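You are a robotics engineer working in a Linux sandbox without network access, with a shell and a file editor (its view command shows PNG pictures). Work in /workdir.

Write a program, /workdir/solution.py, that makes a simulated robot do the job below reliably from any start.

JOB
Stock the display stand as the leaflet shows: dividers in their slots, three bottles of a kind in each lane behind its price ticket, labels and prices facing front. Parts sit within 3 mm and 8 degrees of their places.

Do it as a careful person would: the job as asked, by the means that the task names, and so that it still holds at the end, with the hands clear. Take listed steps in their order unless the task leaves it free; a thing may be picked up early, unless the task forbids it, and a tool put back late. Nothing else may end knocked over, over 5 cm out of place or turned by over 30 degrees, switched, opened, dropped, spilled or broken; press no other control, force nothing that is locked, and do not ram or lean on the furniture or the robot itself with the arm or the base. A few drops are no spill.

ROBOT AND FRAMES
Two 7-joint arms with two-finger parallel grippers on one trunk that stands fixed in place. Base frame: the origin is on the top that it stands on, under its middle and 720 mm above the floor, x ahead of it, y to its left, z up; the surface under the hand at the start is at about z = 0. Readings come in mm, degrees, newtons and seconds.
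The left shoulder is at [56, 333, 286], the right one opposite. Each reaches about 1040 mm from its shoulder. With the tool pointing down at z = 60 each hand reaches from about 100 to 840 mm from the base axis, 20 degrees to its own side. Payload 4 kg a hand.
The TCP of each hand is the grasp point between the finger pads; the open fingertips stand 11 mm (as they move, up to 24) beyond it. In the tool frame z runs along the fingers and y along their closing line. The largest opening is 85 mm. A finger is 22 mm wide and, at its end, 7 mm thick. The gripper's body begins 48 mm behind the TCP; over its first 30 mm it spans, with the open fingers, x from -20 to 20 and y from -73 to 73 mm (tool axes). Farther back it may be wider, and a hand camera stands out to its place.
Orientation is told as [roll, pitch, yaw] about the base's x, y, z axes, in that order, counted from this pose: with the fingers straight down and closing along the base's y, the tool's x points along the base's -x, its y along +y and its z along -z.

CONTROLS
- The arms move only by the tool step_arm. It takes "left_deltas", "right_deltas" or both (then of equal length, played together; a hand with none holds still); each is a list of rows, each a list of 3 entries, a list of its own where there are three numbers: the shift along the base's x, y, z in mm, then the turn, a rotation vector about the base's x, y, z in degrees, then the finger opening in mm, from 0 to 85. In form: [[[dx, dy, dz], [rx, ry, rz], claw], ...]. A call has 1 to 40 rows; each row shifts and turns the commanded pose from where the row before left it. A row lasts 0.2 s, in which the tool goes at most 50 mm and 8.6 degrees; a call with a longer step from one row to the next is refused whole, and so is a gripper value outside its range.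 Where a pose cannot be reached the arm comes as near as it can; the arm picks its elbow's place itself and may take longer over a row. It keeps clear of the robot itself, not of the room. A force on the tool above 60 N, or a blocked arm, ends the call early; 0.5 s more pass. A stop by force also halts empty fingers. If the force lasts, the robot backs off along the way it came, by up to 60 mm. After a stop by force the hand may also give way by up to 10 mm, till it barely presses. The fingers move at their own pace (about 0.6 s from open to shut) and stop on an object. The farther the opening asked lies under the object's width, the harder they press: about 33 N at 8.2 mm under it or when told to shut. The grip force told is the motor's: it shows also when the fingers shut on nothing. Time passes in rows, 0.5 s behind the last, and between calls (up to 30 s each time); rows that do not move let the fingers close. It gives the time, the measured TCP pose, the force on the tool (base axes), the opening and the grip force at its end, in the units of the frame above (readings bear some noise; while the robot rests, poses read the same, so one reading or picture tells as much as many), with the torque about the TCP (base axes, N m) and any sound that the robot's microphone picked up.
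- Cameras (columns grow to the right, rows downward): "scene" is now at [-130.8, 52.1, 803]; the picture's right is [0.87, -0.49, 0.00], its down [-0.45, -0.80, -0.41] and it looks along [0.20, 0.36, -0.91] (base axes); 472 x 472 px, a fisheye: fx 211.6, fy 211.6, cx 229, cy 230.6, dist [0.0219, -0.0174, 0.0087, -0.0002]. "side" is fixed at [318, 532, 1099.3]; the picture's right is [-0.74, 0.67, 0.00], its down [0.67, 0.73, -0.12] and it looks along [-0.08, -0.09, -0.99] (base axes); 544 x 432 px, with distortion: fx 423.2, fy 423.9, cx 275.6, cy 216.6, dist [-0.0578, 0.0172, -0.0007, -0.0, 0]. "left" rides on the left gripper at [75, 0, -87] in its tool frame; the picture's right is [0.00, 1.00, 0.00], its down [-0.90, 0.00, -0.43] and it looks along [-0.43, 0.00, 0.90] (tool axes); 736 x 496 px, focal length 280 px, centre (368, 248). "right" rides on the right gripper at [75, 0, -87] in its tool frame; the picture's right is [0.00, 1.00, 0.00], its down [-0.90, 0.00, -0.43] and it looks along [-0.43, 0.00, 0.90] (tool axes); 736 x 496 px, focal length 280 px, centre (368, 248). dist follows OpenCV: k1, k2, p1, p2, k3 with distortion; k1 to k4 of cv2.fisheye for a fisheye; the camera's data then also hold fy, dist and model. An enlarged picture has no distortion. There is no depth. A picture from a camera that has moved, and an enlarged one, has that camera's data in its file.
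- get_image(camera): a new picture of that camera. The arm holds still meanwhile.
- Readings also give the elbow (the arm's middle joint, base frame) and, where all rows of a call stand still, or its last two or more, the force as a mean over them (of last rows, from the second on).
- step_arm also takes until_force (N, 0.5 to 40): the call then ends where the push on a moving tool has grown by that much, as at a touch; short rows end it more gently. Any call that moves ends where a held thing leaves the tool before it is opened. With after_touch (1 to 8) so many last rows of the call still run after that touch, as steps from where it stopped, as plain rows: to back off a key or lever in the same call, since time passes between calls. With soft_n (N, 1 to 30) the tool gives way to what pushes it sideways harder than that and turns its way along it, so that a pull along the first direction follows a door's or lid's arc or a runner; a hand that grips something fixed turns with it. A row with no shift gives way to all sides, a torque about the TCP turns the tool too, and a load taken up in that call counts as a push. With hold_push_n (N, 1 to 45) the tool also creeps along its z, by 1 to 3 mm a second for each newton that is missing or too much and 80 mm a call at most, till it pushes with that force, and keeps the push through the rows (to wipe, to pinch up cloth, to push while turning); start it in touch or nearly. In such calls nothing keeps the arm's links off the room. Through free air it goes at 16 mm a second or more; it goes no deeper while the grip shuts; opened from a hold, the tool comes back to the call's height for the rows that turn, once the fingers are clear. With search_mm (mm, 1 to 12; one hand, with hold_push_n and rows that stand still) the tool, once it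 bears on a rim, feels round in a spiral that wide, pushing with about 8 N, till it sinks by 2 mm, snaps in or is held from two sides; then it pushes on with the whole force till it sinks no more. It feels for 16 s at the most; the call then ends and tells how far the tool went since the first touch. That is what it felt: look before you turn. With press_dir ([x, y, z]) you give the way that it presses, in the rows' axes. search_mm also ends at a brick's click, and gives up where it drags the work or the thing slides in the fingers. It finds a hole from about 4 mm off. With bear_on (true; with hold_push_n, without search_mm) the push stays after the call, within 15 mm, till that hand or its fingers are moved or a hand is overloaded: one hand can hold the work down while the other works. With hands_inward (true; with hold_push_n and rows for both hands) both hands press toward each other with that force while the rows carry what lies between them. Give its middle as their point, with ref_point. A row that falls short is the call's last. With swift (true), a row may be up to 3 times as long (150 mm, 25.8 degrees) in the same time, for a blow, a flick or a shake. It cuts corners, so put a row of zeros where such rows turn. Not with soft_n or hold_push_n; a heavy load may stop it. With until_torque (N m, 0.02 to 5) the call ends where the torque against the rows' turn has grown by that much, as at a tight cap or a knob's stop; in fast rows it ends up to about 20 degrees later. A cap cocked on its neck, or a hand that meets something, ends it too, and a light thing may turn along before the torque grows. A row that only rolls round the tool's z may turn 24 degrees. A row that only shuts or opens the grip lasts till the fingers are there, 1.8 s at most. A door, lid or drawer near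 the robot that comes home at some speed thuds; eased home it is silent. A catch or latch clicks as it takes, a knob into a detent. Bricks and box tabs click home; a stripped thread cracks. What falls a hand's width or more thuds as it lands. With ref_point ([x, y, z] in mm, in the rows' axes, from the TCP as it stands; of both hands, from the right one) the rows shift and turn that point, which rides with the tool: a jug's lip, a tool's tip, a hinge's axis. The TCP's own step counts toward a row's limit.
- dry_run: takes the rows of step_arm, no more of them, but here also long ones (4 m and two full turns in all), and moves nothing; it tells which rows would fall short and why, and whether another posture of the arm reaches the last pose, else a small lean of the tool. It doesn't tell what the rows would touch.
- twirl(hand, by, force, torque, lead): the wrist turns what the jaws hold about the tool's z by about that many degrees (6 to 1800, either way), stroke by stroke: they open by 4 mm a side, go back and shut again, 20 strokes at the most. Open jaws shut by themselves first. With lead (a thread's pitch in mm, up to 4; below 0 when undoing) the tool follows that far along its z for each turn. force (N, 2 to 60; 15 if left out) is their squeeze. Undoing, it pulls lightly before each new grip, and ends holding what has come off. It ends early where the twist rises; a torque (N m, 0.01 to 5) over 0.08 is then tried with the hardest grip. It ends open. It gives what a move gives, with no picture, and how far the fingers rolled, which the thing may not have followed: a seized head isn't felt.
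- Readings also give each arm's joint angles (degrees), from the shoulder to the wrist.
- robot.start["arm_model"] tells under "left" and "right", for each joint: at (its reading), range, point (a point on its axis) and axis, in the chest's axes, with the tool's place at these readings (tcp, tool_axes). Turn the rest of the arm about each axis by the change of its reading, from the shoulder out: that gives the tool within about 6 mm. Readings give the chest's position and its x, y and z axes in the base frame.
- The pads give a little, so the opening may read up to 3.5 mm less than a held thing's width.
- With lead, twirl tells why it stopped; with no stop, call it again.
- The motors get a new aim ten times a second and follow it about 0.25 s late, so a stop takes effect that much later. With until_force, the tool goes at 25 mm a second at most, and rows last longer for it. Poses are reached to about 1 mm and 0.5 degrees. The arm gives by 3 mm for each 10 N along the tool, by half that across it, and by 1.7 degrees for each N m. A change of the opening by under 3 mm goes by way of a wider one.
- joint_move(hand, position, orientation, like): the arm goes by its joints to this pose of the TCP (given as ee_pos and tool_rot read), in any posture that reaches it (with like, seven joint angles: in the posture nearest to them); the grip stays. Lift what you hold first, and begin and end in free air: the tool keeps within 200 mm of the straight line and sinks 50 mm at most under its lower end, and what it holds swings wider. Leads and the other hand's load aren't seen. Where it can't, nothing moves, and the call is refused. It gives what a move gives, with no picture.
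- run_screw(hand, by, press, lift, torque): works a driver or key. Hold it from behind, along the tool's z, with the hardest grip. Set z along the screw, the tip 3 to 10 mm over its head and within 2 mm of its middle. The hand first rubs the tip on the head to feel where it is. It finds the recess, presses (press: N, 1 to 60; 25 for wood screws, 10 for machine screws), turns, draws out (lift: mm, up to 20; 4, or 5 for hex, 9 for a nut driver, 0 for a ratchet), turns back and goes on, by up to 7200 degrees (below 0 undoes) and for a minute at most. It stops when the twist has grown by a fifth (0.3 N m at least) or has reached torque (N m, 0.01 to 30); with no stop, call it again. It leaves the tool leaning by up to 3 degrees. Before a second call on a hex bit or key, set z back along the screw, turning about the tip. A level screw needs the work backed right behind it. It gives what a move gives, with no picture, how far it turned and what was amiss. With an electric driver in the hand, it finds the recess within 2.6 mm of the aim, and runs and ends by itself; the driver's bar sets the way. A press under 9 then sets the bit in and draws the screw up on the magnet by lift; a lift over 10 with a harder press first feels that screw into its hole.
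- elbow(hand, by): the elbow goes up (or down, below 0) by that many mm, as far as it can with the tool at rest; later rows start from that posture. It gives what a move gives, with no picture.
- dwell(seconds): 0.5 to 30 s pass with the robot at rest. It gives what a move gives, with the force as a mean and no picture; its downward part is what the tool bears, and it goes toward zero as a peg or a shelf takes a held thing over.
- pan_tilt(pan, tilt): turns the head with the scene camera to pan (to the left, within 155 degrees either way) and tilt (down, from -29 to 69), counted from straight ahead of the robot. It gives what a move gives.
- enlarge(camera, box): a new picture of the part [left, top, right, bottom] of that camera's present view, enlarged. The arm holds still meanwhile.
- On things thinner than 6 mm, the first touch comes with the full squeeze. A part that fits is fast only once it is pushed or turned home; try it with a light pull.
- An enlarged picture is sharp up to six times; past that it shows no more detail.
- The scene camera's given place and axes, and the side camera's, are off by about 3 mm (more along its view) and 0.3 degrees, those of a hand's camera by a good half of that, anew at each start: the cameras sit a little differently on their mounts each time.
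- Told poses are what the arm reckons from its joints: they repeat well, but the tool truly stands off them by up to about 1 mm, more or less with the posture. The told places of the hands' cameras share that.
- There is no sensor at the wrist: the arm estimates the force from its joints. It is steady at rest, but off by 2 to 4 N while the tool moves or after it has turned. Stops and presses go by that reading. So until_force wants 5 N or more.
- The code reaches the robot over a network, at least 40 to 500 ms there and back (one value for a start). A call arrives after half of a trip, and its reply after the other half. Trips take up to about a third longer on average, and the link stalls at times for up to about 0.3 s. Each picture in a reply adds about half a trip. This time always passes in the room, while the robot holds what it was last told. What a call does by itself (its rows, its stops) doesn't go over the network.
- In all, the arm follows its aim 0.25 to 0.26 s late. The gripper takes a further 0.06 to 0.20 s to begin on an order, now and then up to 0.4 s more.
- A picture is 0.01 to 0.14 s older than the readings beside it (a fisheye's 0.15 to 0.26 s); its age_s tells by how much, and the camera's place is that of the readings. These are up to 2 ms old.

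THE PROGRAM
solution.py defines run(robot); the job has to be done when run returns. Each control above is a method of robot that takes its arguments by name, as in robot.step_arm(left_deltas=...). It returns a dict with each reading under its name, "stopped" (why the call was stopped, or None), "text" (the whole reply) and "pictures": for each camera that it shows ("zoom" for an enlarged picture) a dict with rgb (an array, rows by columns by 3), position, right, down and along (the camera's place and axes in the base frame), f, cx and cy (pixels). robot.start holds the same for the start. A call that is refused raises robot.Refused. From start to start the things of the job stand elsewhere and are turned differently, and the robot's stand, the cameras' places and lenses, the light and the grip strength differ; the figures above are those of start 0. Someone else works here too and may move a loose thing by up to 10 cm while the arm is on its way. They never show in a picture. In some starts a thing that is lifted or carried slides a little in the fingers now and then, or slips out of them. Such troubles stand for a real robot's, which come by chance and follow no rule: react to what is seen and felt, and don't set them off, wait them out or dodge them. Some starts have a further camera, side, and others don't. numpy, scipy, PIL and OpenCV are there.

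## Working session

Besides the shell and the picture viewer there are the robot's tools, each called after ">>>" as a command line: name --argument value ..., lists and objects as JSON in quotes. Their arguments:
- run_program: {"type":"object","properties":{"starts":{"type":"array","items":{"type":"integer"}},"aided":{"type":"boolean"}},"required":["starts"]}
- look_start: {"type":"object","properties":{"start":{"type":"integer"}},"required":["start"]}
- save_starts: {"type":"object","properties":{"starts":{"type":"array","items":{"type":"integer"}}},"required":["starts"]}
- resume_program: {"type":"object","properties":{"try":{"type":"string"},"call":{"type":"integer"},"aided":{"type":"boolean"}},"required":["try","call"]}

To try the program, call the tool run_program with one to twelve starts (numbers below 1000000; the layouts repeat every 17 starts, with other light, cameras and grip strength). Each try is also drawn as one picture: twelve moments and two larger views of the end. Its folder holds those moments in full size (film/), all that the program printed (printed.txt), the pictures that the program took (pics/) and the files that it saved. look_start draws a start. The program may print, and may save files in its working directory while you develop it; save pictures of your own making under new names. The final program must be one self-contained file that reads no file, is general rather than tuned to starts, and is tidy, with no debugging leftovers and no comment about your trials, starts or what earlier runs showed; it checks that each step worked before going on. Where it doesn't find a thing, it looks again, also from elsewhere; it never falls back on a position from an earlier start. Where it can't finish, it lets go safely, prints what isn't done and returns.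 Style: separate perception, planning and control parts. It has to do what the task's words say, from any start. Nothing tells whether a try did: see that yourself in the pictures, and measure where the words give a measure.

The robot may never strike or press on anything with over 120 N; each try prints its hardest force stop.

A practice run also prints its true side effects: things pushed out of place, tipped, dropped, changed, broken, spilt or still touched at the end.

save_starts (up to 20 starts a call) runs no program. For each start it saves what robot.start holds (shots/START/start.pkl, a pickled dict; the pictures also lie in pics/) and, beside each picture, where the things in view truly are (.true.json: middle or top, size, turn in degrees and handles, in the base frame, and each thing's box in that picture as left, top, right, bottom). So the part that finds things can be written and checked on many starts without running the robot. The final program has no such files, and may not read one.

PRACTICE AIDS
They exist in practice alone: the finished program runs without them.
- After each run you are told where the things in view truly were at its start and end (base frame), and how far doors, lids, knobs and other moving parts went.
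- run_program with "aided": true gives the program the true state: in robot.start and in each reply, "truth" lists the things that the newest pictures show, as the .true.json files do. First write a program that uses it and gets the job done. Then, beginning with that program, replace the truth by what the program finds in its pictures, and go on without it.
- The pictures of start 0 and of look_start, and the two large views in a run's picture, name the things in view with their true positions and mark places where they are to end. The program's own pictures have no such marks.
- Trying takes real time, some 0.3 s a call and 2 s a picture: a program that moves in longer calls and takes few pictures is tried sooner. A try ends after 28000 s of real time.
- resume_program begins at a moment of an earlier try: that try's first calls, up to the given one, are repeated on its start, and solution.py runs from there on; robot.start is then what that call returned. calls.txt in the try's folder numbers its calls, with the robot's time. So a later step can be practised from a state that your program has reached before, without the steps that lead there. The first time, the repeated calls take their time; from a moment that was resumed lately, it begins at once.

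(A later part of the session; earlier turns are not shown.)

```bash
cd /workdir && cat src/20_view.py src/22_label.py src/24_spot.py
```

```text
# ======================================================================================
# Perception: finding the things in pictures and measuring their poses
# ======================================================================================

@dataclass
class Calibration:
    """A hand camera's offset on its mount, in tool axes, and the colour that it gives to white."""
    mount: np.ndarray
    white: np.ndarray


def tones(shares):
    """Lightness, redness and blueness of colours given as shares of white."""
    return np.log(np.maximum(shares, 0) + 0.04) @ np.float32([[1 / 3, 1, 0], [1 / 3, -1, -1], [1 / 3, 0, 1]])


def likeness(seen, paint):
    """How well tones match a paint, from 0 to 1. Strong and dark colours vary more than pale ones."""
    best = 0
    for tone in tones(np.float32(paint)):
        hue_range = 0.05 + 0.25 * np.hypot(*tone[1:]) + 0.02 * tone[0] ** 2
        miss = (seen - tone) / np.float32([0.22 - 0.1 * tone[0], hue_range, hue_range])
        best = np.maximum(best, np.exp(-0.5 * dot(miss, miss)))
    return best


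def shaded(paint):
    """A paint as it may also look in shade and, if it is dark, in deep shade or in the light off wood."""
    lights = [1, 0.6] + ([0.3, (1.15, 1, 0.8)] if np.max(paint) < 0.5 else [])
    return np.vstack([np.multiply(paint, light) for light in lights])


class View:
    """A picture from a hand camera, with the camera's pose and the hand that stands in its way."""

    def __init__(self, picture, tool, opening, calibration):
        self.rgb = picture["rgb"].astype(np.float32)
        self.size = np.array(self.rgb.shape[1::-1])
        self.focal, self.centre = picture["f"], np.array([picture["cx"], picture["cy"]]) - 0.5
        self.told = shift(*picture["position"])
        self.told[:3, :3] = np.column_stack([picture["right"], picture["down"], picture["along"]])
        self.tool, self.opening = tool, opening
        self.hand = [solid.at(tool) for solid in gripper_solids(opening)]
        self.calibrate(calibration)

    def calibrate(self, calibration):
        self.pose = self.tool @ calibration.mount @ inverse(self.tool) @ self.told
        self.eye, self.white = self.pose[:3, 3], np.float32(calibration.white)

    def carried(self, motion):
        """The same picture, as if the whole hand had stood elsewhere by a small motion."""
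        view = copy.copy(self)
        view.pose, view.eye = motion @ self.pose, moved(motion, self.eye)
        view.hand = [solid.at(motion) for solid in self.hand]
        return view

    def project(self, points):
        local = (points - self.eye) @ self.pose[:3, :3]
        return self.centre + self.focal * local[..., :2] / np.maximum(local[..., 2:], 1.0)

    def colours_at(self, pixels):
        flat = pixels.reshape(-1, pixels.shape[-2], 2).astype(np.float32)
        colours = cv2.remap(self.rgb, flat, None, cv2.INTER_CUBIC, borderMode=cv2.BORDER_REPLICATE)
        return colours.reshape(*pixels.shape[:-1], 3)

    def colours(self, points):
        return self.colours_at(self.project(points))

    def tones(self, points=None):
        """The tones at some points, or those of the whole picture."""
        return tones((cv2.GaussianBlur(self.rgb, (3, 3), 0.7) if points is None else self.colours(points)) / self.white)

    def look_up(self, chart, points):
        """What a chart of the picture's size holds at each point; 0 outside of it."""
        pixels = self.project(points.reshape(-1, 3)).astype(np.float32)
        values = [cv2.remap(chart, pixels[None, first:first + 30000], None, cv2.INTER_NEAREST)[0]
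                  for first in range(0, len(pixels), 30000)]
        return np.concatenate(values).reshape(points.shape[:-1] + chart.shape[2:])

    def covered(self, solids, border=2):
        """A chart of the pixels on which some solids are seen."""
        chart = np.zeros(self.rgb.shape[:2], np.uint8)
        for solid in solids:
            points = solid.outline_points[(solid.outline_points - self.eye) @ self.pose[:3, 2] > 8]
            if len(points):
                cv2.fillConvexPoly(chart, cv2.convexHull(self.project(points).astype(np.int32)), 1)
        return cv2.dilate(chart, np.ones((2 * border + 1,) * 2)) > 0

    def shows(self, points, others=(), border=3):
        pixels = self.project(points)
        shown = ((pixels > border) & (pixels < self.size - 1 - border)).all(-1)
        shown[shown] = ~hidden([*self.hand, *others], self.eye, points[shown], 1.5)
        return shown


class EdgeMatch:
    """The edges of a shape at a supposed pose, and the contrast across each of them in one picture."""

    STEP = 0.5

    def __init__(self, view, shape, pose, others, window, most=1500):
        edges = shape.edges(moved(inverse(pose), view.eye))
        edges = edges[view.shows(moved(pose, edges[:, :3]), others)]
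        edges = edges[np.linspace(0, len(edges) - 1, min(len(edges), most)).astype(int)]
        self.view, self.points, self.count = view, edges[:, :3], len(edges)
        self.scale = view.focal / np.linalg.norm(moved(pose, self.points) - view.eye, axis=1)
        self.pixels = view.project(moved(pose, self.points))
        tangents = view.project(moved(pose, self.points + 0.1 * edges[:, 3:])) - self.pixels
        self.lengths = np.minimum(np.linalg.norm(tangents, axis=1) / (0.1 * self.scale), 1)
        self.normals = unit(tangents) @ [[0, 1], [-1, 0]]
        self.steps = int(max(window * self.scale.max(initial=0), 2) / self.STEP) + 2
        self.contrast = np.zeros((self.count, 2 * self.steps + 1))
        if self.count:
            offsets = np.arange(-self.steps - 1, self.steps + 2) * self.STEP
            lines = self.pixels[:, None] + offsets[:, None] * self.normals[:, None]
            colours = np.mean([view.colours_at(lines + k * unit(tangents)[:, None]) for k in range(-2, 3)], axis=0)
            self.contrast = np.linalg.norm(colours[:, 2:] - colours[:, :-2], axis=-1)

    def offsets(self, pose):
        """How many pixels each edge moves across itself when the shape takes another pose."""
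        return dot(self.view.project(moved(pose, self.points)) - self.pixels, self.normals)

    def appeal(self, blur):
        """How much like an edge the picture is at each step across each edge, widened by blur mm."""
        excess = np.maximum(self.contrast - 2, 0)
        appeal = self.lengths[:, None] * excess / (excess + 15)
        width = blur * self.scale.mean() / self.STEP
        appeal = ndimage.maximum_filter1d(appeal, 2 * int(width / 2) + 1, axis=1)
        return ndimage.gaussian_filter1d(appeal, width / 2 + 0.01, axis=1)

    def nearest(self, window):
        """The offset of the likeliest picture edge within window mm of each edge, and its weight."""
        before, here, after = self.contrast[:, :-2], self.contrast[:, 1:-1], self.contrast[:, 2:]
        offsets = np.arange(1 - self.steps, self.steps) * self.STEP
        nearness = np.maximum(1 - (offsets / np.maximum(window * self.scale, 1.6)[:, None]) ** 2, 0)
        merit = ((here >= before) & (here > after)) * np.sqrt(here) * nearness
        best = np.arange(self.count), merit.argmax(1)
        peak = 0.5 * (after - before)[best] / np.maximum((2 * here - before - after)[best], 1e-6)
        weights = (merit[best] > 0) * np.clip((here[best] - 3) / 8, 0, 1) * self.lengths
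        return offsets[best[1]] + np.clip(peak, -1, 1) * self.STEP, weights


class EdgeFit:
    """Fits the numbers that place a shape, so that its edges lie on those of some pictures.

    place(numbers) gives the shape's pose for each view; spread is how far each number may be from 0.
    """

    def __init__(self, shape, views, place, spread, others=()):
        self.shape, self.views, self.place, self.others = shape, views, place, others
        self.spread = np.array(spread, float)
        self.numbers = np.zeros(len(spread))
        self.support, self.count = 0.0, 0

    def _match(self, window, most=1500):
        """The matches, and how many pixels their edges move for each unit of each number."""
        matches = [EdgeMatch(view, self.shape, pose, self.others, window, most)
                   for view, pose in zip(self.views, self.place(self.numbers))]
        nudged = [self.place(self.numbers + nudge) for nudge in 0.001 * np.eye(len(self.numbers))]
        rates = [np.array([match.offsets(poses[i]) for poses in nudged]).T / 0.001 for i, match in enumerate(matches)]
        return matches, rates

    def search(self, window, tries=1500):
        """Tries many numbers at once, and narrows in on those that put the most edges on contrast."""
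        matches = [pair for pair in zip(*self._match(window, 400)) if pair[0].count]
        if not matches:
            return self
        random = np.random.default_rng(0)
        millimetres = np.vstack([rates / match.scale[:, None] for match, rates in matches])
        stiffness = millimetres.T @ millimetres / len(millimetres)
        trials = random.normal(size=(tries, len(self.spread))) * self.spread
        for blur in np.geomspace(window / 8, 0.12, 7):
            scores = -0.002 * (((self.numbers + trials) / self.spread) ** 2).sum(1) * len(millimetres)
            for match, rates in matches:
                steps = np.clip(np.rint(trials @ rates.T / match.STEP).astype(int) + match.steps, 0, 2 * match.steps)
                scores += match.appeal(blur)[np.arange(match.count), steps].sum(1)
            best = trials[np.argsort(-scores)[:30]]
            scatter = np.linalg.inv(stiffness / (0.7 * blur) ** 2 + np.diag(4 / self.spread**2))
            trials = np.vstack([best, best.repeat(20, 0) + random.multivariate_normal(0 * self.spread, scatter, 600)])
        self.numbers = self.numbers + best[0]
        return self

    def refine(self, windows=(1.0, 0.6, 0.5)):
        """Least squares on the nearest edges. Afterwards support is the share of edges that were met."""
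        for window in windows:
            matches, rates = self._match(window)
            rates = np.vstack(rates)
            misses, weights = np.hstack([match.nearest(window) for match in matches])
            slack = np.maximum(0.35 * window * np.hstack([match.scale for match in matches]), 0.6)
            step = np.zeros(len(self.numbers))
            for _ in range(4):
                trust = 0.5 * weights / (1 + ((misses - rates @ step) / slack) ** 2) ** 2
                certainty = rates.T @ (rates * trust[:, None]) + np.diag(self.spread**-2)
                step = np.linalg.solve(certainty, rates.T @ (trust * misses) - self.numbers / self.spread**2)
            self.numbers = self.numbers + step
        self.count = sum(match.lengths.sum() for match in matches)
        self.support = weights[abs(misses - rates @ step) < 1.5 * slack].sum() / max(self.count, 10)
        self.doubt = np.sqrt(np.diag(np.linalg.inv(certainty)))
        return self

    @property
    def pose(self):
        return self.place(self.numbers)[0]


def nudge(numbers):
    return shift(*numbers[:3]) @ turn(numbers[3:])


def fit_pose(shape, views, guess, spread, window, others=()):
    """Fits a pose near a guess; spread holds three shifts and three turns in the thing's own axes."""
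    def place(numbers):
        return [guess @ nudge(numbers)] * len(views)
    return EdgeFit(shape, views, place, spread, others).search(window).refine()


def find_mount(views, stand):
    """The camera's offset on its mount, from views of the stand with the hand turned differently.

    Returns the offset in tool axes and the disagreement, in mm, that is left between the views.
    """
    seen = [fit_pose(STAND, [view], stand, (3.5, 3.5, 3.5, 0.25, 0.25, 0.6), 12).pose for view in views]
    seen = [fit_pose(STAND, [view], pose, (1, 1, 1, 0.2, 0.2, 0.2), 4).pose for view, pose in zip(views, seen)]
    in_camera = [view.told @ inverse(view.pose) @ pose for view, pose in zip(views, seen)]
    marks = np.array([(x, y, 30) for x in (-116, 116) for y in (-100, 100)])
    spread = np.array([2.5, 2.5, 4, 0.2, 0.2, 0.2, 10, 10, 0.2, 0.1, 0.1, 5])

    def mount(numbers):
        return shift(*CAMERA) @ nudge(numbers[:6]) @ shift(*-CAMERA)

    def errors(numbers):
        expected = moved(stand @ nudge(numbers[6:]), marks)
        return np.ravel([moved(view.tool @ mount(numbers) @ inverse(view.tool) @ pose, marks) - expected
                         for view, pose in zip(views, in_camera)])

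    numbers = optimize.least_squares(lambda n: np.r_[errors(n) / 0.3, n / spread], np.zeros(12)).x
    return mount(numbers), abs(errors(numbers)).max()


CLEAR = 4.5


def label_print(product, angles, heights):
    """The label's print, unrolled, with a row for each height and a column for each angle."""
    def share(values, start, stop):
        return np.clip(np.minimum(values - start, stop - values) / (values[1] - values[0]) + 0.5, 0, 1)

    picture = np.zeros((len(heights), len(angles)))
    for left, right, low, high, lightness in product.print:
        picture += np.outer(share(heights, low, high), share(angles, left, right)) * (lightness - picture)
    return picture


def lines_in(pictures, weights):
    """Unrolled pictures as unit vectors, without shading and gloss, which change only slowly from row to row."""
    def smoothed(blur):
        return (ndimage.gaussian_filter(pictures * weights, (0, blur, 1), mode="constant")[:, weights > 0]
                / ndimage.gaussian_filter(weights, (blur, 1), mode="constant")[weights > 0])

    return unit((smoothed(0.5) - smoothed(3.5)) * weights[weights > 0])


def read_label(bottle, views, others=()):
    """How far the label is turned from the front of the bottle's pose, and how clear that is (CLEAR is enough)."""
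    angles = np.arange(-180.0, 180, 2)
    heights = np.arange(bottle.shape.label[0] + 3, bottle.shape.label[1] - 2.5, 1.5)
    printed, evidence = label_print(bottle.product, angles, heights), np.zeros(len(angles))
    for view in views:
        eye = moved(inverse(bottle.pose), view.eye)
        columns = np.argmin(abs(wrapped(angles - heading(eye) - 90))) + np.arange(-35, 36)
        around, up = np.meshgrid(np.radians(angles.take(columns, mode="wrap")), heights)
        outward = np.stack([np.sin(around), -np.cos(around), 0 * up], -1)
        points = bottle.shape.radius * outward + up[..., None] * Z
        seen = dot(outward, unit((eye - points) * [1, 1, 0])) > 0.35
        seen[seen] = view.shows(moved(bottle.pose, points[seen]), others)
        if seen.sum() < 300:
            continue
        facing, scale = seen * dot(outward, unit(eye - points)), view.focal / np.linalg.norm(eye - points[seen].mean(0))
        blur = 0.55 / (scale * facing[seen].mean()), 0.9 / scale
        blurred = ndimage.gaussian_filter(printed, blur, mode=("nearest", "wrap"))
        turned = np.array([blurred.take(columns - int(angle / 2), axis=1, mode="wrap") for angle in angles])
        colours = np.array([view.colours(moved(bottle.pose, points + rise * Z)) for rise in (-2, -1, 0, 1, 2)])
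        lightness = np.log((colours @ [0.45, 0.4, 0.15]).clip(0) + 25)
        match = (lines_in(turned, facing) @ lines_in(lightness, facing).T).max(1).clip(0, 0.97)
        evidence -= np.sqrt(min(facing.sum() * scale**2, 1500) / 2) * np.log(1 - match**2)
    best = np.argmax(evidence)
    before, here, after = evidence[[best - 1, best, (best + 1) % len(angles)]]
    rival = evidence[abs(wrapped(angles - angles[best])) > 20].max()
    angle = angles[best] + np.clip((after - before) / max(2 * here - before - after, 1e-9), -1, 1)
    return angle, here - rival


# Ranges of x and y: where the things are laid out, and where one that has rolled away is still sought.
WORK_AREA = ((20, 660), (-800, 900))
REACHED_AREA = ((-80, 800), (-1000, 1000))


class Face:
    """A flat patch of paint by which a thing is spotted, in the xy plane of a pose.

    Its form is a "rectangle", a "disc", or a "band", of which only the two sides along x count.
    """

    def __init__(self, paint, pose, size, form="rectangle"):
        self.paint, self.pose, self.half = paint, pose, np.array([*size, 0]) / 2
        angles = np.linspace(0, 2 * np.pi, 12, endpoint=False)
        ring, sides = np.column_stack([np.cos(angles), np.sin(angles), 0 * angles]), grid(np.linspace(-0.9, 0.9, 6), (-1, 1), [0])
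        rim, self.outward = {"rectangle": (np.clip(1.5 * ring, -1, 1), np.rint(0.9 * ring)),
                             "disc": (ring, ring), "band": (sides, sides * Y)}[form]
        self.rim = self.half * rim

    def probes(self, margin):
        """Points just inside the rim, and their partners just outside."""
        inner = self.rim - min(margin, self.half[1]) * self.outward
        return moved(self.pose, np.vstack([inner, self.rim + margin * self.outward]))


class Spotter:
    """Finds poses at which a thing's faces show their paint, and end, where they should in all views."""

    def __init__(self, views, known=()):
        self.views = views
        self.tones = [view.tones() for view in views]
        self.open = [~view.covered(view.hand, 6) & ~view.covered(known, 1) for view in views]
        self.random = np.random.default_rng(0)

    def spot(self, faces, postures, freedom, area=WORK_AREA):
        """The best poses and their scores from 0 to 1, best first.

        postures are poses of the thing above the origin; freedom scales its shifts and turns in base axes.
        """
        charts = [[np.dstack([(1 + likeness(seen, face.paint)) * free, seen]) for seen, free in zip(self.tones, self.open)]
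                  for face in faces]
        poses = np.vstack([self._seeds(faces[0], charts[0], posture, area, 30000 // len(postures)) for posture in postures])
        poses, scores = self._thinned(poses, self._scores(faces, charts, poses, 6))
        size = faces[0].half.max()
        for step in np.geomspace(0.25 * size, 1, 8 * np.count_nonzero(freedom)):
            trials = self._varied(poses, faces[0], step * np.multiply(freedom, [1, 1, 1] + 3 * [50 / size]))
            scores = self._scores(faces, charts, trials.reshape(-1, 4, 4), min(2 + step, 8)).reshape(len(poses), -1)
            poses, scores = self._thinned(trials[np.arange(len(poses)), scores.argmax(1)], scores.max(1))
        return list(zip(poses, scores))

    @staticmethod
    def _thinned(poses, scores):
        """The best poses in order, but only a few in each small square of the table."""
        kept, counts = [], collections.Counter()
        for index in np.argsort(-scores):
            square = poses[index, 0, 3] // 12, poses[index, 1, 3] // 12
            counts[square] += 1
            if counts[square] <= 3 and len(kept) < 400:
                kept.append(index)
        return poses[kept], scores[kept]

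    def _seeds(self, face, charts, posture, area, count):
        """Poses, turned at random, that put the face's middle where many views show its paint."""
        middle = (posture @ face.pose)[:3, 3]
        points = grid(np.arange(*area[0], 5), np.arange(*area[1], 5), [middle[2]])
        values = np.array([view.look_up(chart, points)[:, 0] for view, chart in zip(self.views, charts)])
        votes = (np.maximum(values - 1, 0).sum(0) / ((values > 0).sum(0) + 1.5)) ** 4 + 1e-12
        poses = np.tile(np.eye(4), (count, 1, 1))
        poses[:, :3, :3] = Rotation.from_rotvec(np.outer(self.random.uniform(0, 2 * np.pi, count), Z)).as_matrix()
        poses[:, :3, 3] = self.random.choice(points, count, p=votes / votes.sum())
        return poses @ shift(*-middle) @ posture

    def _varied(self, poses, face, spread, count=5):
        """For each pose, itself and some others that are shifted and turned about the face's middle."""
        changes = self.random.normal(size=(len(poses), count, 6)) * self.random.random((len(poses), count, 6)) * spread
        changes[:, 0] = 0
        turns = Rotation.from_rotvec(changes[..., 3:].reshape(-1, 3), degrees=True).as_matrix()
        trials = (poses @ face.pose)[:, None].repeat(count, 1)
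        trials[..., :3, :3] = turns.reshape(-1, count, 3, 3) @ trials[..., :3, :3]
        trials[..., :3, 3] += changes[..., :3]
        return trials @ inverse(face.pose)

    def _scores(self, faces, charts, poses, margin):
        scores = []
        for face, face_charts in zip(faces, charts):
            points = moved_by_each(poses, face.probes(margin))
            placed, merit, weight = poses @ face.pose, 0, 3
            for view, chart in zip(self.views, face_charts):
                inner, outer = np.split(view.look_up(chart, points), 2, axis=1)
                seen = (inner[..., 0] > 0) & (outer[..., 0] > 0)
                contrast = (inner - outer) ** 2 @ np.float32([0, 15, 60, 60])
                facing = abs(dot(placed[:, :3, 2], unit(view.eye - placed[:, :3, 3])))
                merit = merit + facing * (seen * (inner[..., 0] - 1) * (contrast + 0.1) / (contrast + 1)).sum(1)
                weight = weight + facing * seen.sum(1)
            scores.append(merit / weight)
        return np.prod(scores, axis=0) ** (1 / len(faces))
```

```bash
cd /workdir && sed -n 1,260p src/26_scene.py
```

```text
ON_LEVEL, ANY_WAY = (1, 1, 0, 0, 0, 1), (1, 1, 1, 1, 1, 1)


def find_white(views):
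    """The colour that a camera gives to white: that of the brightest pale surfaces in its views."""
    colours = np.vstack([view.rgb[::4, ::4].reshape(-1, 3) for view in views])
    return np.median(colours[colours.min(1) >= np.percentile(colours.min(1), 98)], axis=0)


def best_views(views, points, others=(), most=5):
    """The views that show the most of some points from the nearest."""
    def worth(view):
        return view.shows(points, others).mean() * view.focal / np.linalg.norm(view.eye - points.mean(0))
    return sorted(views, key=worth, reverse=True)[:most]


def tones_of(views, points, normal, others=(), facing=0.15):
    """The tones of points on a flat surface, from all the views that face it."""
    seen = [np.zeros((0, 3))]
    for view in views:
        shown = view.shows(points + 2 * normal, others) & (dot(unit(view.eye - points), normal) > facing)
        if shown.any():
            seen.append(view.tones(points[shown]))
    return np.vstack(seen)


def find_stand(views, last=None, stocked=()):
    """The stand's pose, or None. It is also sought where it was last; stocked are its parts, in its frame."""
    def fitted(pose):
        parts = [solid for part in stocked for solid in part.at(pose @ part.pose).solids]
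        fits = [fit_pose(STAND, [view], pose, (3.5, 3.5, 3, 0.2, 0.2, 1), 12, parts)
                for view in best_views(views, moved(pose, STAND.core), most=4)]
        x, y, *_, yaw = np.median([fit.numbers for fit in fits], axis=0)
        return np.median([fit.support for fit in fits]), upright(*moved(pose, (x, y, 0))[:2], 0, heading(pose[:3, 0]) + yaw)

    looks = [[Face(WHITE, upright(0, 0, STAND_FLOOR, 90), (170, 232), "band"),
              Face(WHITE, shift(z=48) @ turn(X * 14), (232, 209), "band")]]
    if stocked:
        wall = Face(shaded(WHITE), shift(0, 100, 44) @ turn(X * 90), (232, 60))
        looks.append([part_face(part, part.pose) for part in [*stocked[-4:][::-1], stocked[0]]] + [wall])
    spotter = Spotter(views)
    spotted = [spotter.spot(faces, [np.eye(4)], ON_LEVEL)[0][0] for faces in looks]
    guesses = [pose @ turn(Z * yaw) for pose in spotted for yaw in (0, 180)] + ([] if last is None else [last])
    support, pose = max((fitted(fitted(pose)[1]) for pose in guesses), key=lambda pair: pair[0])
    return pose if support > 0.65 else None


def read_lanes(views, stand):
    """The lanes' products from left to right, by the colours of the headers on the back wall, or None."""
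    headers = [tones_of(views, moved(stand, grid(x + np.arange(-26, 27, 2), [98.7], range(52, 69, 2))), -stand[:3, 1])
               for x in LANES]
    if min(map(len, headers)) < 100:
        return None
    hues = np.array([header[:, 1:].mean(0) for header in headers])

    def agreement(products):
        return dot(unit(hues - hues.mean(0)), unit(tones(np.array([p.ticket_paint[-1] for p in products]))[:, 1:])).min()

    best = max(itertools.permutations(PRODUCTS), key=agreement)
    return best if agreement(best) > 0.3 else None


def face_points(plate, side, xs, zs):
    return moved(plate.pose, grid(xs, [side * plate.shape.thickness / 2], zs))


def read_ticket(ticket, views, others=()):
    """The ticket's pose with the price at its front and, if that is in sight, the name at its top."""
    yellow = 0.0
    for side in (-1, 1):
        seen = tones_of(views, face_points(ticket, side, range(-22, 23, 4), range(15, 28, 3)), side * ticket.pose[:3, 1], others)
        yellow += side * (likeness(seen, YELLOW) - likeness(seen, ticket.product.ticket_paint)).sum()
    ticket = ticket.at(ticket.flipped(Z)) if yellow > 0 else ticket
    foot, head = [tones_of(views, face_points(ticket, -1, range(-8, 9), zs), -ticket.pose[:3, 1], others)
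                  for zs in (range(3, 8), range(35, 40))]
    if ticket.tilt > 20 and min(len(foot), len(head)) > 40 and foot[:, 0].mean() > head[:, 0].mean() + 0.1:
        return ticket.flipped(Y)
    return ticket.pose


def mantle(radius, heights):
    """Points all round a bottle at some heights, and their normals."""
    angles = np.repeat(np.linspace(0, 2 * np.pi, 16, endpoint=False), len(heights))
    normals = np.column_stack([np.cos(angles), np.sin(angles), 0 * angles])
    return radius * normals + np.outer(np.tile(heights, 16), Z), normals


def share_of(paint, part, patches, views, others):
    """How well some patches (points, normals) of a part show a paint, from 0 to 1; a half if out of sight."""
    seen = np.vstack([tones_of(views, moved(part.pose, points), normals @ part.pose[:3, :3].T, [*others, *part.solids], 0.3)
                      for points, normals in patches])
    return likeness(seen, shaded(paint)).mean() if len(seen) > 4 else 0.5


def paint_share(part, views, others):
    """How well a bottle's cap or a plate's faces show their paint."""
    shape = part.shape
    if part.is_bottle:
        patches = [(grid((-11, 0, 11), (-11, 0, 11), [shape.height]), Z), mantle(shape.cap_radius, [shape.height - 4])]
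    else:
        patches = [(grid(np.linspace(-0.4, 0.4, 9) * shape.length, [side * shape.thickness / 2], (14, 22, 30)), side * Y)
                   for side in (-1, 1)]
    return share_of(part_face(part).paint, part, patches, views, others)


def label_share(bottle, views, others):
    patch = mantle(bottle.shape.radius, np.linspace(*bottle.shape.label, 8)[1:-1])
    return share_of(bottle.product.label_paint, bottle, [patch], views, others)


def freedom(part, within):
    """How far a part may be off in its own axes: one that stands keeps its height and stays upright."""
    rise, tilt = (0.4, 0.1) if part.stands else (within / 3, 3.0)
    return within / 3, within / 3, rise, tilt, tilt, 0.001 if part.is_bottle else max(tilt, within / 5)


def fit_part(part, views, others, within, spread=None):
    middle = shift(z=part.shape.height / 2)

    def place(numbers):
        return [part.pose @ middle @ nudge(numbers) @ inverse(middle)] * len(views)

    return EdgeFit(part.shape, views, place, spread or freedom(part, within), others).search(within).refine()


def settled(part):
    """A part's pose, made exact if it nearly stands or lies flat, on the table or on the stand's floor."""
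    shape, up = part.shape, part.pose[2, :3]
    if part.is_bottle and part.tilt < 3.5:
        posture = turn(Z * heading(part.pose[:3, 0]))
    elif abs(part.tilt - 90) < 3.5 and (part.is_bottle or abs(up[0]) < 0.04):
        posture = turn(Z * (heading(part.pose[:3, 2]) + 90)) @ lying(shape, Y if part.is_bottle else up)
    else:
        return part.pose
    poses = [shift(*part.middle[:2], floor) @ posture for floor in (0, STAND_FLOOR)]
    return next((pose for pose in poses if abs(part.at(pose).middle[2] - part.middle[2]) < 3.5), part.pose)


def measure(part, views, others, within):
    """Brings a part's pose up to date and returns the share of its edges that are seen; 0 if it isn't there."""
    fit = fit_part(part, views, others, within)
    if fit.support < 0.45 or paint_share(part.at(fit.pose), views, others) < (0.2 if fit.support < 0.8 else 0.05):
        return 0.0
    part.pose = fit.pose if part.stands else settled(part.at(fit.pose))
    return fit.support


def find_seat(plate, place, views, others):
    """Gives a plate the pose of its place, or a raised one if it has not gone home; False if it isn't there."""
    plate.pose, half = place.pose, plate.shape.length / 2
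    fit = fit_part(plate, views, others, 12, (1.5, 0.2, 4, 1.0, 180 / half, 0.15))
    home = fit_part(plate, views, others, 2, (0.5, 0.3, 0.1, 1.5, 0.05, 0.15))
    rise = moved(inverse(place.pose) @ fit.pose, grid((-half, half), [0], [0]))[:, 2].max()
    if rise > 6 and fit.support > max(home.support + 0.06, 0.5) and fit.count > 100:
        plate.pose = fit.pose
    return paint_share(plate, views, others) > 0.15


def find_front(bottle, views, others):
    """Turns a standing bottle's pose to where its label is, unless that is known better already."""
    angle, clarity = read_label(bottle, views, others)
    if clarity > min(bottle.clarity, CLEAR):
        bottle.pose, bottle.clarity = bottle.pose @ turn(Z * angle), clarity


def fit_in_hand(part, view, spread, window):
    """Fits a held part's pose; spread holds shifts along the tool's axes, and turns about the pads."""
    pads = view.tool @ shift(z=fingertip(view.opening) - 8)

    def place(numbers):
        return [pads @ nudge(numbers) @ inverse(pads) @ part.pose]

    return EdgeFit(part.shape, [view], place, spread).search(window, 4000).refine()


def see_held_bottle(bottle, view, others):
    """A held bottle's pose, as its own hand's camera shows it. Its label is seen at a slant, so slight turns count less."""
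    fit = fit_in_hand(bottle, view, (1, 1, 5, 0.1, 0.1, 0.01), 16)
    bottle = bottle.at(fit.pose) if fit.support > 0.5 else bottle
    angle, clarity = read_label(bottle, [view], others)
    return bottle.pose @ turn(Z * (clarity > CLEAR and abs(angle) < 18) * angle**3 / (angle**2 + 25))


def see_held_plate(plate, view):
    """A held plate's pose, as its own hand's camera shows it edge-on."""
    fit = fit_in_hand(plate, view, (0.01, 0.5, 0.01, 0.15, 0.01, 0.15), 3)
    plate = plate.at(fit.pose) if fit.support > 0.5 else plate
    return plate.pose @ shift(*find_slide(plate, view))


def find_slide(plate, view):
    """How a plate that is seen edge-on is shifted in its own plane: its rim is even from corner to corner."""
    shape, side = plate.shape, np.sign(view.tool[:3, 0] @ plate.pose[:3, 0])
    eye = moved(inverse(plate.pose), view.eye) * [1, 0, 1]
    corners = grid([side * shape.length / 2], [0], [shape.height, 0]) - eye

    def bearings(rays):
        return np.maximum.accumulate(np.arctan2(side * rays[..., 0], -rays[..., 2]), axis=-1)

    steps = np.arange(bearings(corners)[0] - 0.1, bearings(corners)[1] + 0.1, 0.001)
    distances = np.interp(steps, bearings(corners), np.linalg.norm(corners, axis=1))
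    rim = eye + distances[:, None] * np.column_stack([side * np.sin(steps), 0 * steps, -np.cos(steps)])
    seen = view.tones(moved(plate.pose, rim[:, None] + np.outer(np.linspace(-0.3, 0.3, 9), shape.thickness * Y))).mean(1)
    sharp, smooth = [np.linalg.norm(ndimage.gaussian_filter1d(seen, blur, axis=0, order=1), axis=1) for blur in (2, 10)]
    change = view.shows(moved(plate.pose, rim)) * np.maximum(sharp - smooth - 0.004, 0)
    edge = change / (change + 0.02)
    slides = grid(np.arange(-8, 8, 0.2), [0], np.arange(-8, 3, 0.5))
    marks = bearings(corners + slides[:, None])
    on_rim = (steps < marks[:, 1:] - 0.015) & (abs(steps - marks[:, :1]) > 0.015)
    at_corners = np.interp(marks, steps, ndimage.maximum_filter1d(edge, 3)).sum(1)
    merit = at_corners - (edge * on_rim).max(1) - slides**2 @ [0.04, 0, 0.012]
    return np.minimum(slides[merit.argmax()], (8, 0, 0)) * (merit.max() > 0.3)


class Clutter:
    """Where the table is bare, and the space that unknown things, such as the leaflet, may take up.

    Space is free if some view looks through it at the table or at a known thing. A wall is supposed at
    the table's far edge, with room for what may stand out from it.
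    """

    CELL = 15.0

    def __init__(self, views, known, stand):
        self.axes = [np.arange(0, 850, self.CELL), np.arange(*WORK_AREA[1], self.CELL), np.arange(0, 300, self.CELL)]
        points, size = grid(*self.axes), [len(axis) for axis in self.axes]
        around = moved(stand, grid(range(-200, 201, 10), range(-200, 201, 10), [0]))
        around = around[np.min([solid.distance(around) for solid in known], axis=0) > 15]
        table = np.median(tones_of(views, around, Z), axis=0)
        bare = free = shown = 0
        for view in views:
            open_ = ~view.covered(view.hand, 6)
            on_table = ndimage.binary_erosion((abs(view.tones() - table) < (0.55, 0.065, 0.075)).all(-1), iterations=3)
            bare = bare + view.look_up(np.float32(on_table & open_), points)
            free = free + view.look_up(np.float32((on_table | view.covered(known, 4)) & open_), points)
            shown = shown + view.look_up(np.float32(open_), points)
        beyond_robot = (points[:, 0] > 280) & (points[:, 2] < points[:, 0] - 280)
        taken = ndimage.binary_opening(((free == 0) & (shown >= 3) & beyond_robot).reshape(size), np.ones((2, 2, 2)))
        self._room = (ndimage.distance_transform_edt(~taken) - ndimage.distance_transform_edt(taken) - 0.5) * self.CELL
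        self._bare = ndimage.distance_transform_edt(bare.reshape(size)[..., 0] >= 2) * self.CELL
        edge = self.bare_spots(20)[:, 0].max(initial=WORK_AREA[0][1]) + self.CELL
        self.wall = along_y([(edge, 0), (2000, 0), (2000, 900), (edge - 70, 900), (edge - 70, 150)], (-2000, 2000))

    def room(self, points):
        """The distance from each point to unknown things; below 0 within them."""
        cells = (points - [axis[0] for axis in self.axes]) / self.CELL
        above = np.maximum(points[..., 2] - self.axes[2][-1], 0)
        return ndimage.map_coordinates(self._room, np.moveaxis(cells, -1, 0), order=1, mode="nearest") + 3 * above

    def bare_spots(self, radius):
        return grid(*self.axes[:2], [0])[self._bare.ravel() > radius]


class Scene:
    """The stand, its places, and the parts that are known to be somewhere and are not in a hand."""

    def __init__(self, stand, products):
        self.stand, self.places = stand, leaflet_places(products)
        self.parts, self.holders, self.refuted, self.clutter = [], [], [], None
```

```bash
cd /workdir && sed -n 261,480p src/26_scene.py
```

```text
    def on_stand(self, place):
        return place.at(self.stand @ place.pose)

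    def over_stand(self, point, margin=0.0):
        return (abs(moved(inverse(self.stand), point)[..., :2]) < np.add((116, 101.5), margin)).all(-1)

    def part_solids(self, without=None):
        return [solid for part in self.parts if part is not without for solid in part.solids]

    def solids(self, without=None):
        return STAND.at(self.stand) + self.holders + self.part_solids(without)

    def missing(self, kind):
        return sum(place.is_like(kind) for place in self.places) - sum(part.is_like(kind) for part in self.parts)

    def occupant(self, place):
        """The part that stands in a place, well or badly, or None."""
        misses = [(part.miss(self.on_stand(place))[0], part) for part in self.parts if part.is_like(place) and part.tilt < 20]
        return next((part for miss, part in misses if miss < 20), None)

    def is_filled(self, place, slack):
        """Whether the place's part is within slack mm of it, and within as many degrees as go with that."""
        part = self.occupant(place)
        return part is not None and bool(np.all(np.array(part.miss(self.on_stand(place))) <= (slack, slack * 8 / 3)))

    def loose(self):
        """The parts that are not in a place."""
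        placed = [self.occupant(place) for place in self.places]
        return [part for part in self.parts if part not in placed]

    def strays(self):
        return [part for part in self.loose() if self.over_stand(moved(part.pose, part.shape.skin)).any()]

    def _blocks(self, part, place):
        way_in = [place.at(shift(z=height) @ self.stand @ place.pose) for height in (0, 40)]
        return any(part.overlaps(way) or way.overlaps(part) for way in way_in)

    def is_blocked(self, place, part):
        return any(self._blocks(stray, place) for stray in self.strays() if stray is not part)

    def candidates(self, place):
        """The parts of which one is to be moved next in order to fill a place."""
        strays = [part for part in self.strays() if part.is_bottle or part.is_like(place) or self._blocks(part, place)]
        return strays or [part for part in [self.occupant(place)] if part] or [part for part in self.loose() if part.is_like(place)]

    def neighbours(self, parts):
        """The bottles that may keep a hand from some parts, the nearest first."""
        def distance(other):
            return min((solid.distance(moved(part.pose, part.shape.skin)).min() for part in parts for solid in other.solids),
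                       default=np.inf)
        return sorted((other for other in self.parts if other.is_bottle and other not in parts and distance(other) < 50), key=distance)

    def move_stand(self, stand):
        for part in self.parts:
            if self.over_stand(part.middle):
                part.pose = stand @ inverse(self.stand) @ part.pose
        self.stand = stand

    def measure_stand(self, view, held=()):
        """Brings the stand's pose up to date from a close view; False if it isn't where it was."""
        fit = self._fit_stand(view, held)
        if fit.count > 50 and fit.support > (0.6 if fit.count > 120 else 0.8):
            self.move_stand(fit.pose)
        return fit.count <= 120 or fit.support > 0.6

    def _fit_stand(self, view, held=()):
        level = upright(*self.stand[:2, 3], 0, heading(self.stand[:3, 0]))
        return fit_pose(STAND, [view], level, (2, 2, 0.6, 0.08, 0.08, 0.5), 7, [*self.part_solids(), *held])

    def inspect(self, views):
        """Measures the parts in the stand against the stand itself; False if something isn't there."""
        fits = [fit for fit in map(self._fit_stand, views) if fit.support > 0.55]
        if len(fits) < 2:
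            return False
        views, count = [fit.views[0].carried(self.stand @ inverse(fit.pose)) for fit in fits], len(self.parts)
        for place, part in [(place, self.occupant(place)) for place in self.places if self.occupant(place)]:
            others = self.solids(part)
            if not (measure(part, views, others, 10) if part.is_bottle else find_seat(part, self.on_stand(place), views, others)):
                self.parts.remove(part)
        return len(self.parts) == count

    def foremost_bottles(self):
        """The bottle at the front of each lane."""
        return list({place.product: self.occupant(place) for place in self.places
                     if place.is_bottle and self.occupant(place)}.values())

    def inspect_label(self, bottle, view):
        """Reads the label of a bottle in the stand from a close view."""
        others = self.solids(bottle)
        fit = fit_part(bottle, [view], others, 4)
        if fit.support > 0.45:
            find_front(bottle, [view.carried(bottle.pose @ inverse(fit.pose))], others)

    def survey(self, views):
        """Finds anew all the parts but those that are in their places."""
        self.parts = [part for part in map(self.occupant, self.places) if part]
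        placed = len(self.parts)
        standing = self._standing_bottles(views)
        self._admit_clear(standing, views, 0.45)
        self._find_racked_plates(views)
        fallen = [part for kind in self._missing_kinds() for part in self._fallen(kind, views)]
        standing = [(score, part) for score, part in standing if score > 0.2 and self._has_room_for(part)]
        self._admit_likeliest(distinct(standing, 0.2, 8) + fallen, views)
        for part in self.parts[placed:]:
            self._find_front(part, views)
        self.clutter = Clutter(views, self.solids(), self.stand)

    def _missing_kinds(self):
        return list({place.name: place for place in self.places if self.missing(place)}.values())

    def _has_room_for(self, part):
        return self.missing(part) and not any(part.overlaps(other) or other.overlaps(part) for other in self.parts)

    def _is_refuted(self, part):
        return any(part.is_like(other) and part.miss(other)[0] < 12 for other in self.refuted)

    def _credibility(self, part, views):
        """Measures a supposed part, and tells from 0 to 1 how well its edges and paints are seen."""
        others = self.solids()
        views = best_views(views, moved(part.pose, part.shape.core), others)
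        support = measure(part, views, others, 8)
        if support and not part.stands:
            support = measure(part, views, others, 8)
        return support * np.sqrt(paint_share(part, views, others) * (label_share(part, views, others) if part.is_bottle else 0.5))

    def _admit_clear(self, guesses, views, least):
        for part in distinct(guesses, least, 30):
            if self._has_room_for(part) and not self._is_refuted(part) and self._credibility(part, views) > 0.1:
                self.parts.append(part)

    def _admit_likeliest(self, parts, views):
        rated = [(self._credibility(part, views) * (0.4 if self._is_refuted(part) else 1), part)
                 for part in parts if self._has_room_for(part)]
        for credibility, part in sorted(rated, key=lambda pair: -pair[0]):
            if credibility > 0.1 and self._has_room_for(part):
                self.parts.append(part)

    def _standing_bottles(self, views):
        """Guesses, as (score, part), of bottles that stand on the table or in the stand."""
        spotter = Spotter(views, self.part_solids())
        return [(score, kind.at(pose)) for kind in self._missing_kinds() if kind.is_bottle for floor in (0, STAND_FLOOR)
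                for pose, score in spotter.spot([part_face(kind)], [shift(z=floor)], (1, 1, 0, 0, 0, 0))
                if self.over_stand(pose[:3, 3]) == (floor > 0)]

    def _find_racked_plates(self, views):
        spotter, known = Spotter(views, self.part_solids()), list(self.parts)
        for kind in (kind for kind in self._missing_kinds() if not kind.is_bottle):
            band = (Face(WOOD, shift(z=8), (70, 36), "band") if kind.product
                    else Face(SLATE, shift(z=DIVIDER.height), (DIVIDER.length, DIVIDER.thickness), "band"))
            found = spotter.spot([part_face(kind), band], [shift(z=HOLDER_FLOOR)], ON_LEVEL)
            self._admit_clear([(score, kind.at(pose)) for pose, score in found if not self.over_stand(pose[:3, 3])],
                              views, 0.15 if kind.product else 0.27)
        if not self.holders:
            self.holders = [solid for part in self.parts if part not in known for solid in holder_of(part)]

    def _fallen(self, kind, views):
        """Supposed parts of a kind that lie on the table, lie in the stand, or lean anywhere."""
        shape, flat, spotter = kind.shape, lying(kind.shape), Spotter(views, self.part_solids() + [MAST])
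        if kind.is_bottle:
            faces = [Face(shaded(paint), shift(z=np.mean(ends)) @ turn(X * 90), (2 * radius, np.ptp(ends)))
                     for paint, radius, ends in ((kind.product.label_paint, shape.radius, shape.label),
                                                 (kind.product.cap_paint, shape.cap_radius, shape.cap))]
            leans = ((0, 0), (14, 0), (45, 0), (35, -40))
        else:
            faces, leans = [part_face(kind)], ((14, 0), (20, 50), (35, 40), (55, 0))
        round_stand = np.add.outer(self.stand[:2, 3], (-150, 150))
        searches = (([flat], ON_LEVEL, REACHED_AREA, 8), ([shift(z=STAND_FLOOR) @ flat], ON_LEVEL, round_stand, 4),
                    ([shift(z=height) @ turn(X * roll) @ flat for height, roll in leans], ANY_WAY, WORK_AREA, 10))
        return [part for postures, freedoms, area, most in searches
                for part in distinct([(score, kind.at(pose)) for pose, score in spotter.spot(faces, postures, freedoms, area)
                                      if score > 0.12 and self._rests(kind.at(pose))], 0.12, most)]

    def _rests(self, part):
        """Whether a part could lie as it is supposed to: on the table or on a known thing."""
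        points = moved(part.pose, part.shape.skin)
        return (points[:, 2].min() > -12 and MAST.distance(part.middle) > 30
                and min(solid.distance(points).min() for solid in [TABLE, *self.solids()]) < 12)

    def _find_front(self, part, views):
        """Turns a part's pose so that its top is up and its front is where the print says."""
        others = self.solids(part)
        views = best_views(views, moved(part.pose, part.shape.core), others, 10)
        if not part.is_bottle and part.tilt > 90:
            part.pose = part.flipped(X)
        if part.shape is TICKET:
            part.pose = read_ticket(part, views, others)
        if part.is_bottle and part.tilt < 20:
            find_front(part, views, others)
            part.clarity = min(part.clarity, CLEAR / 2)


def distinct(guesses, least, most):
    """Copies of the best parts of (score, part) guesses that lie apart, up to so many of a kind."""
    parts = []
    for score, part in sorted(guesses, key=lambda pair: -pair[0]):
        alike = [other for other in parts if other.is_like(part)]
        if score > least and len(alike) < most and all(np.linalg.norm(other.middle - part.middle) > 6 for other in alike):
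            parts.append(part.at(part.pose))
    return parts


def part_face(part, pose=np.eye(4)):
    """The top of a bottle's cap, or the face of a plate."""
    shape = part.shape
    if part.is_bottle:
        return Face(part.product.cap_paint, pose @ shift(z=shape.height), 2 * [2 * shape.cap_radius], "disc")
    paint = part.product.ticket_paint + YELLOW if part.product else SLATE
    return Face(paint, pose @ shift(z=shape.height / 2) @ turn(X * 90), (shape.length, shape.height))


def holder_of(plate):
    """The piece of the rack or of the ticket strip in which a plate stands."""
    if plate.product:
        return [block((-44, 44), (-18, 18), (-HOLDER_FLOOR, 8)).at(plate.pose)]
    return [block(xs, (-18, 18), (-HOLDER_FLOOR, top)).at(plate.pose)
            for xs, top in (((-58, -42), 15), ((-42, 42), 0), ((42, 58), 15))]
```

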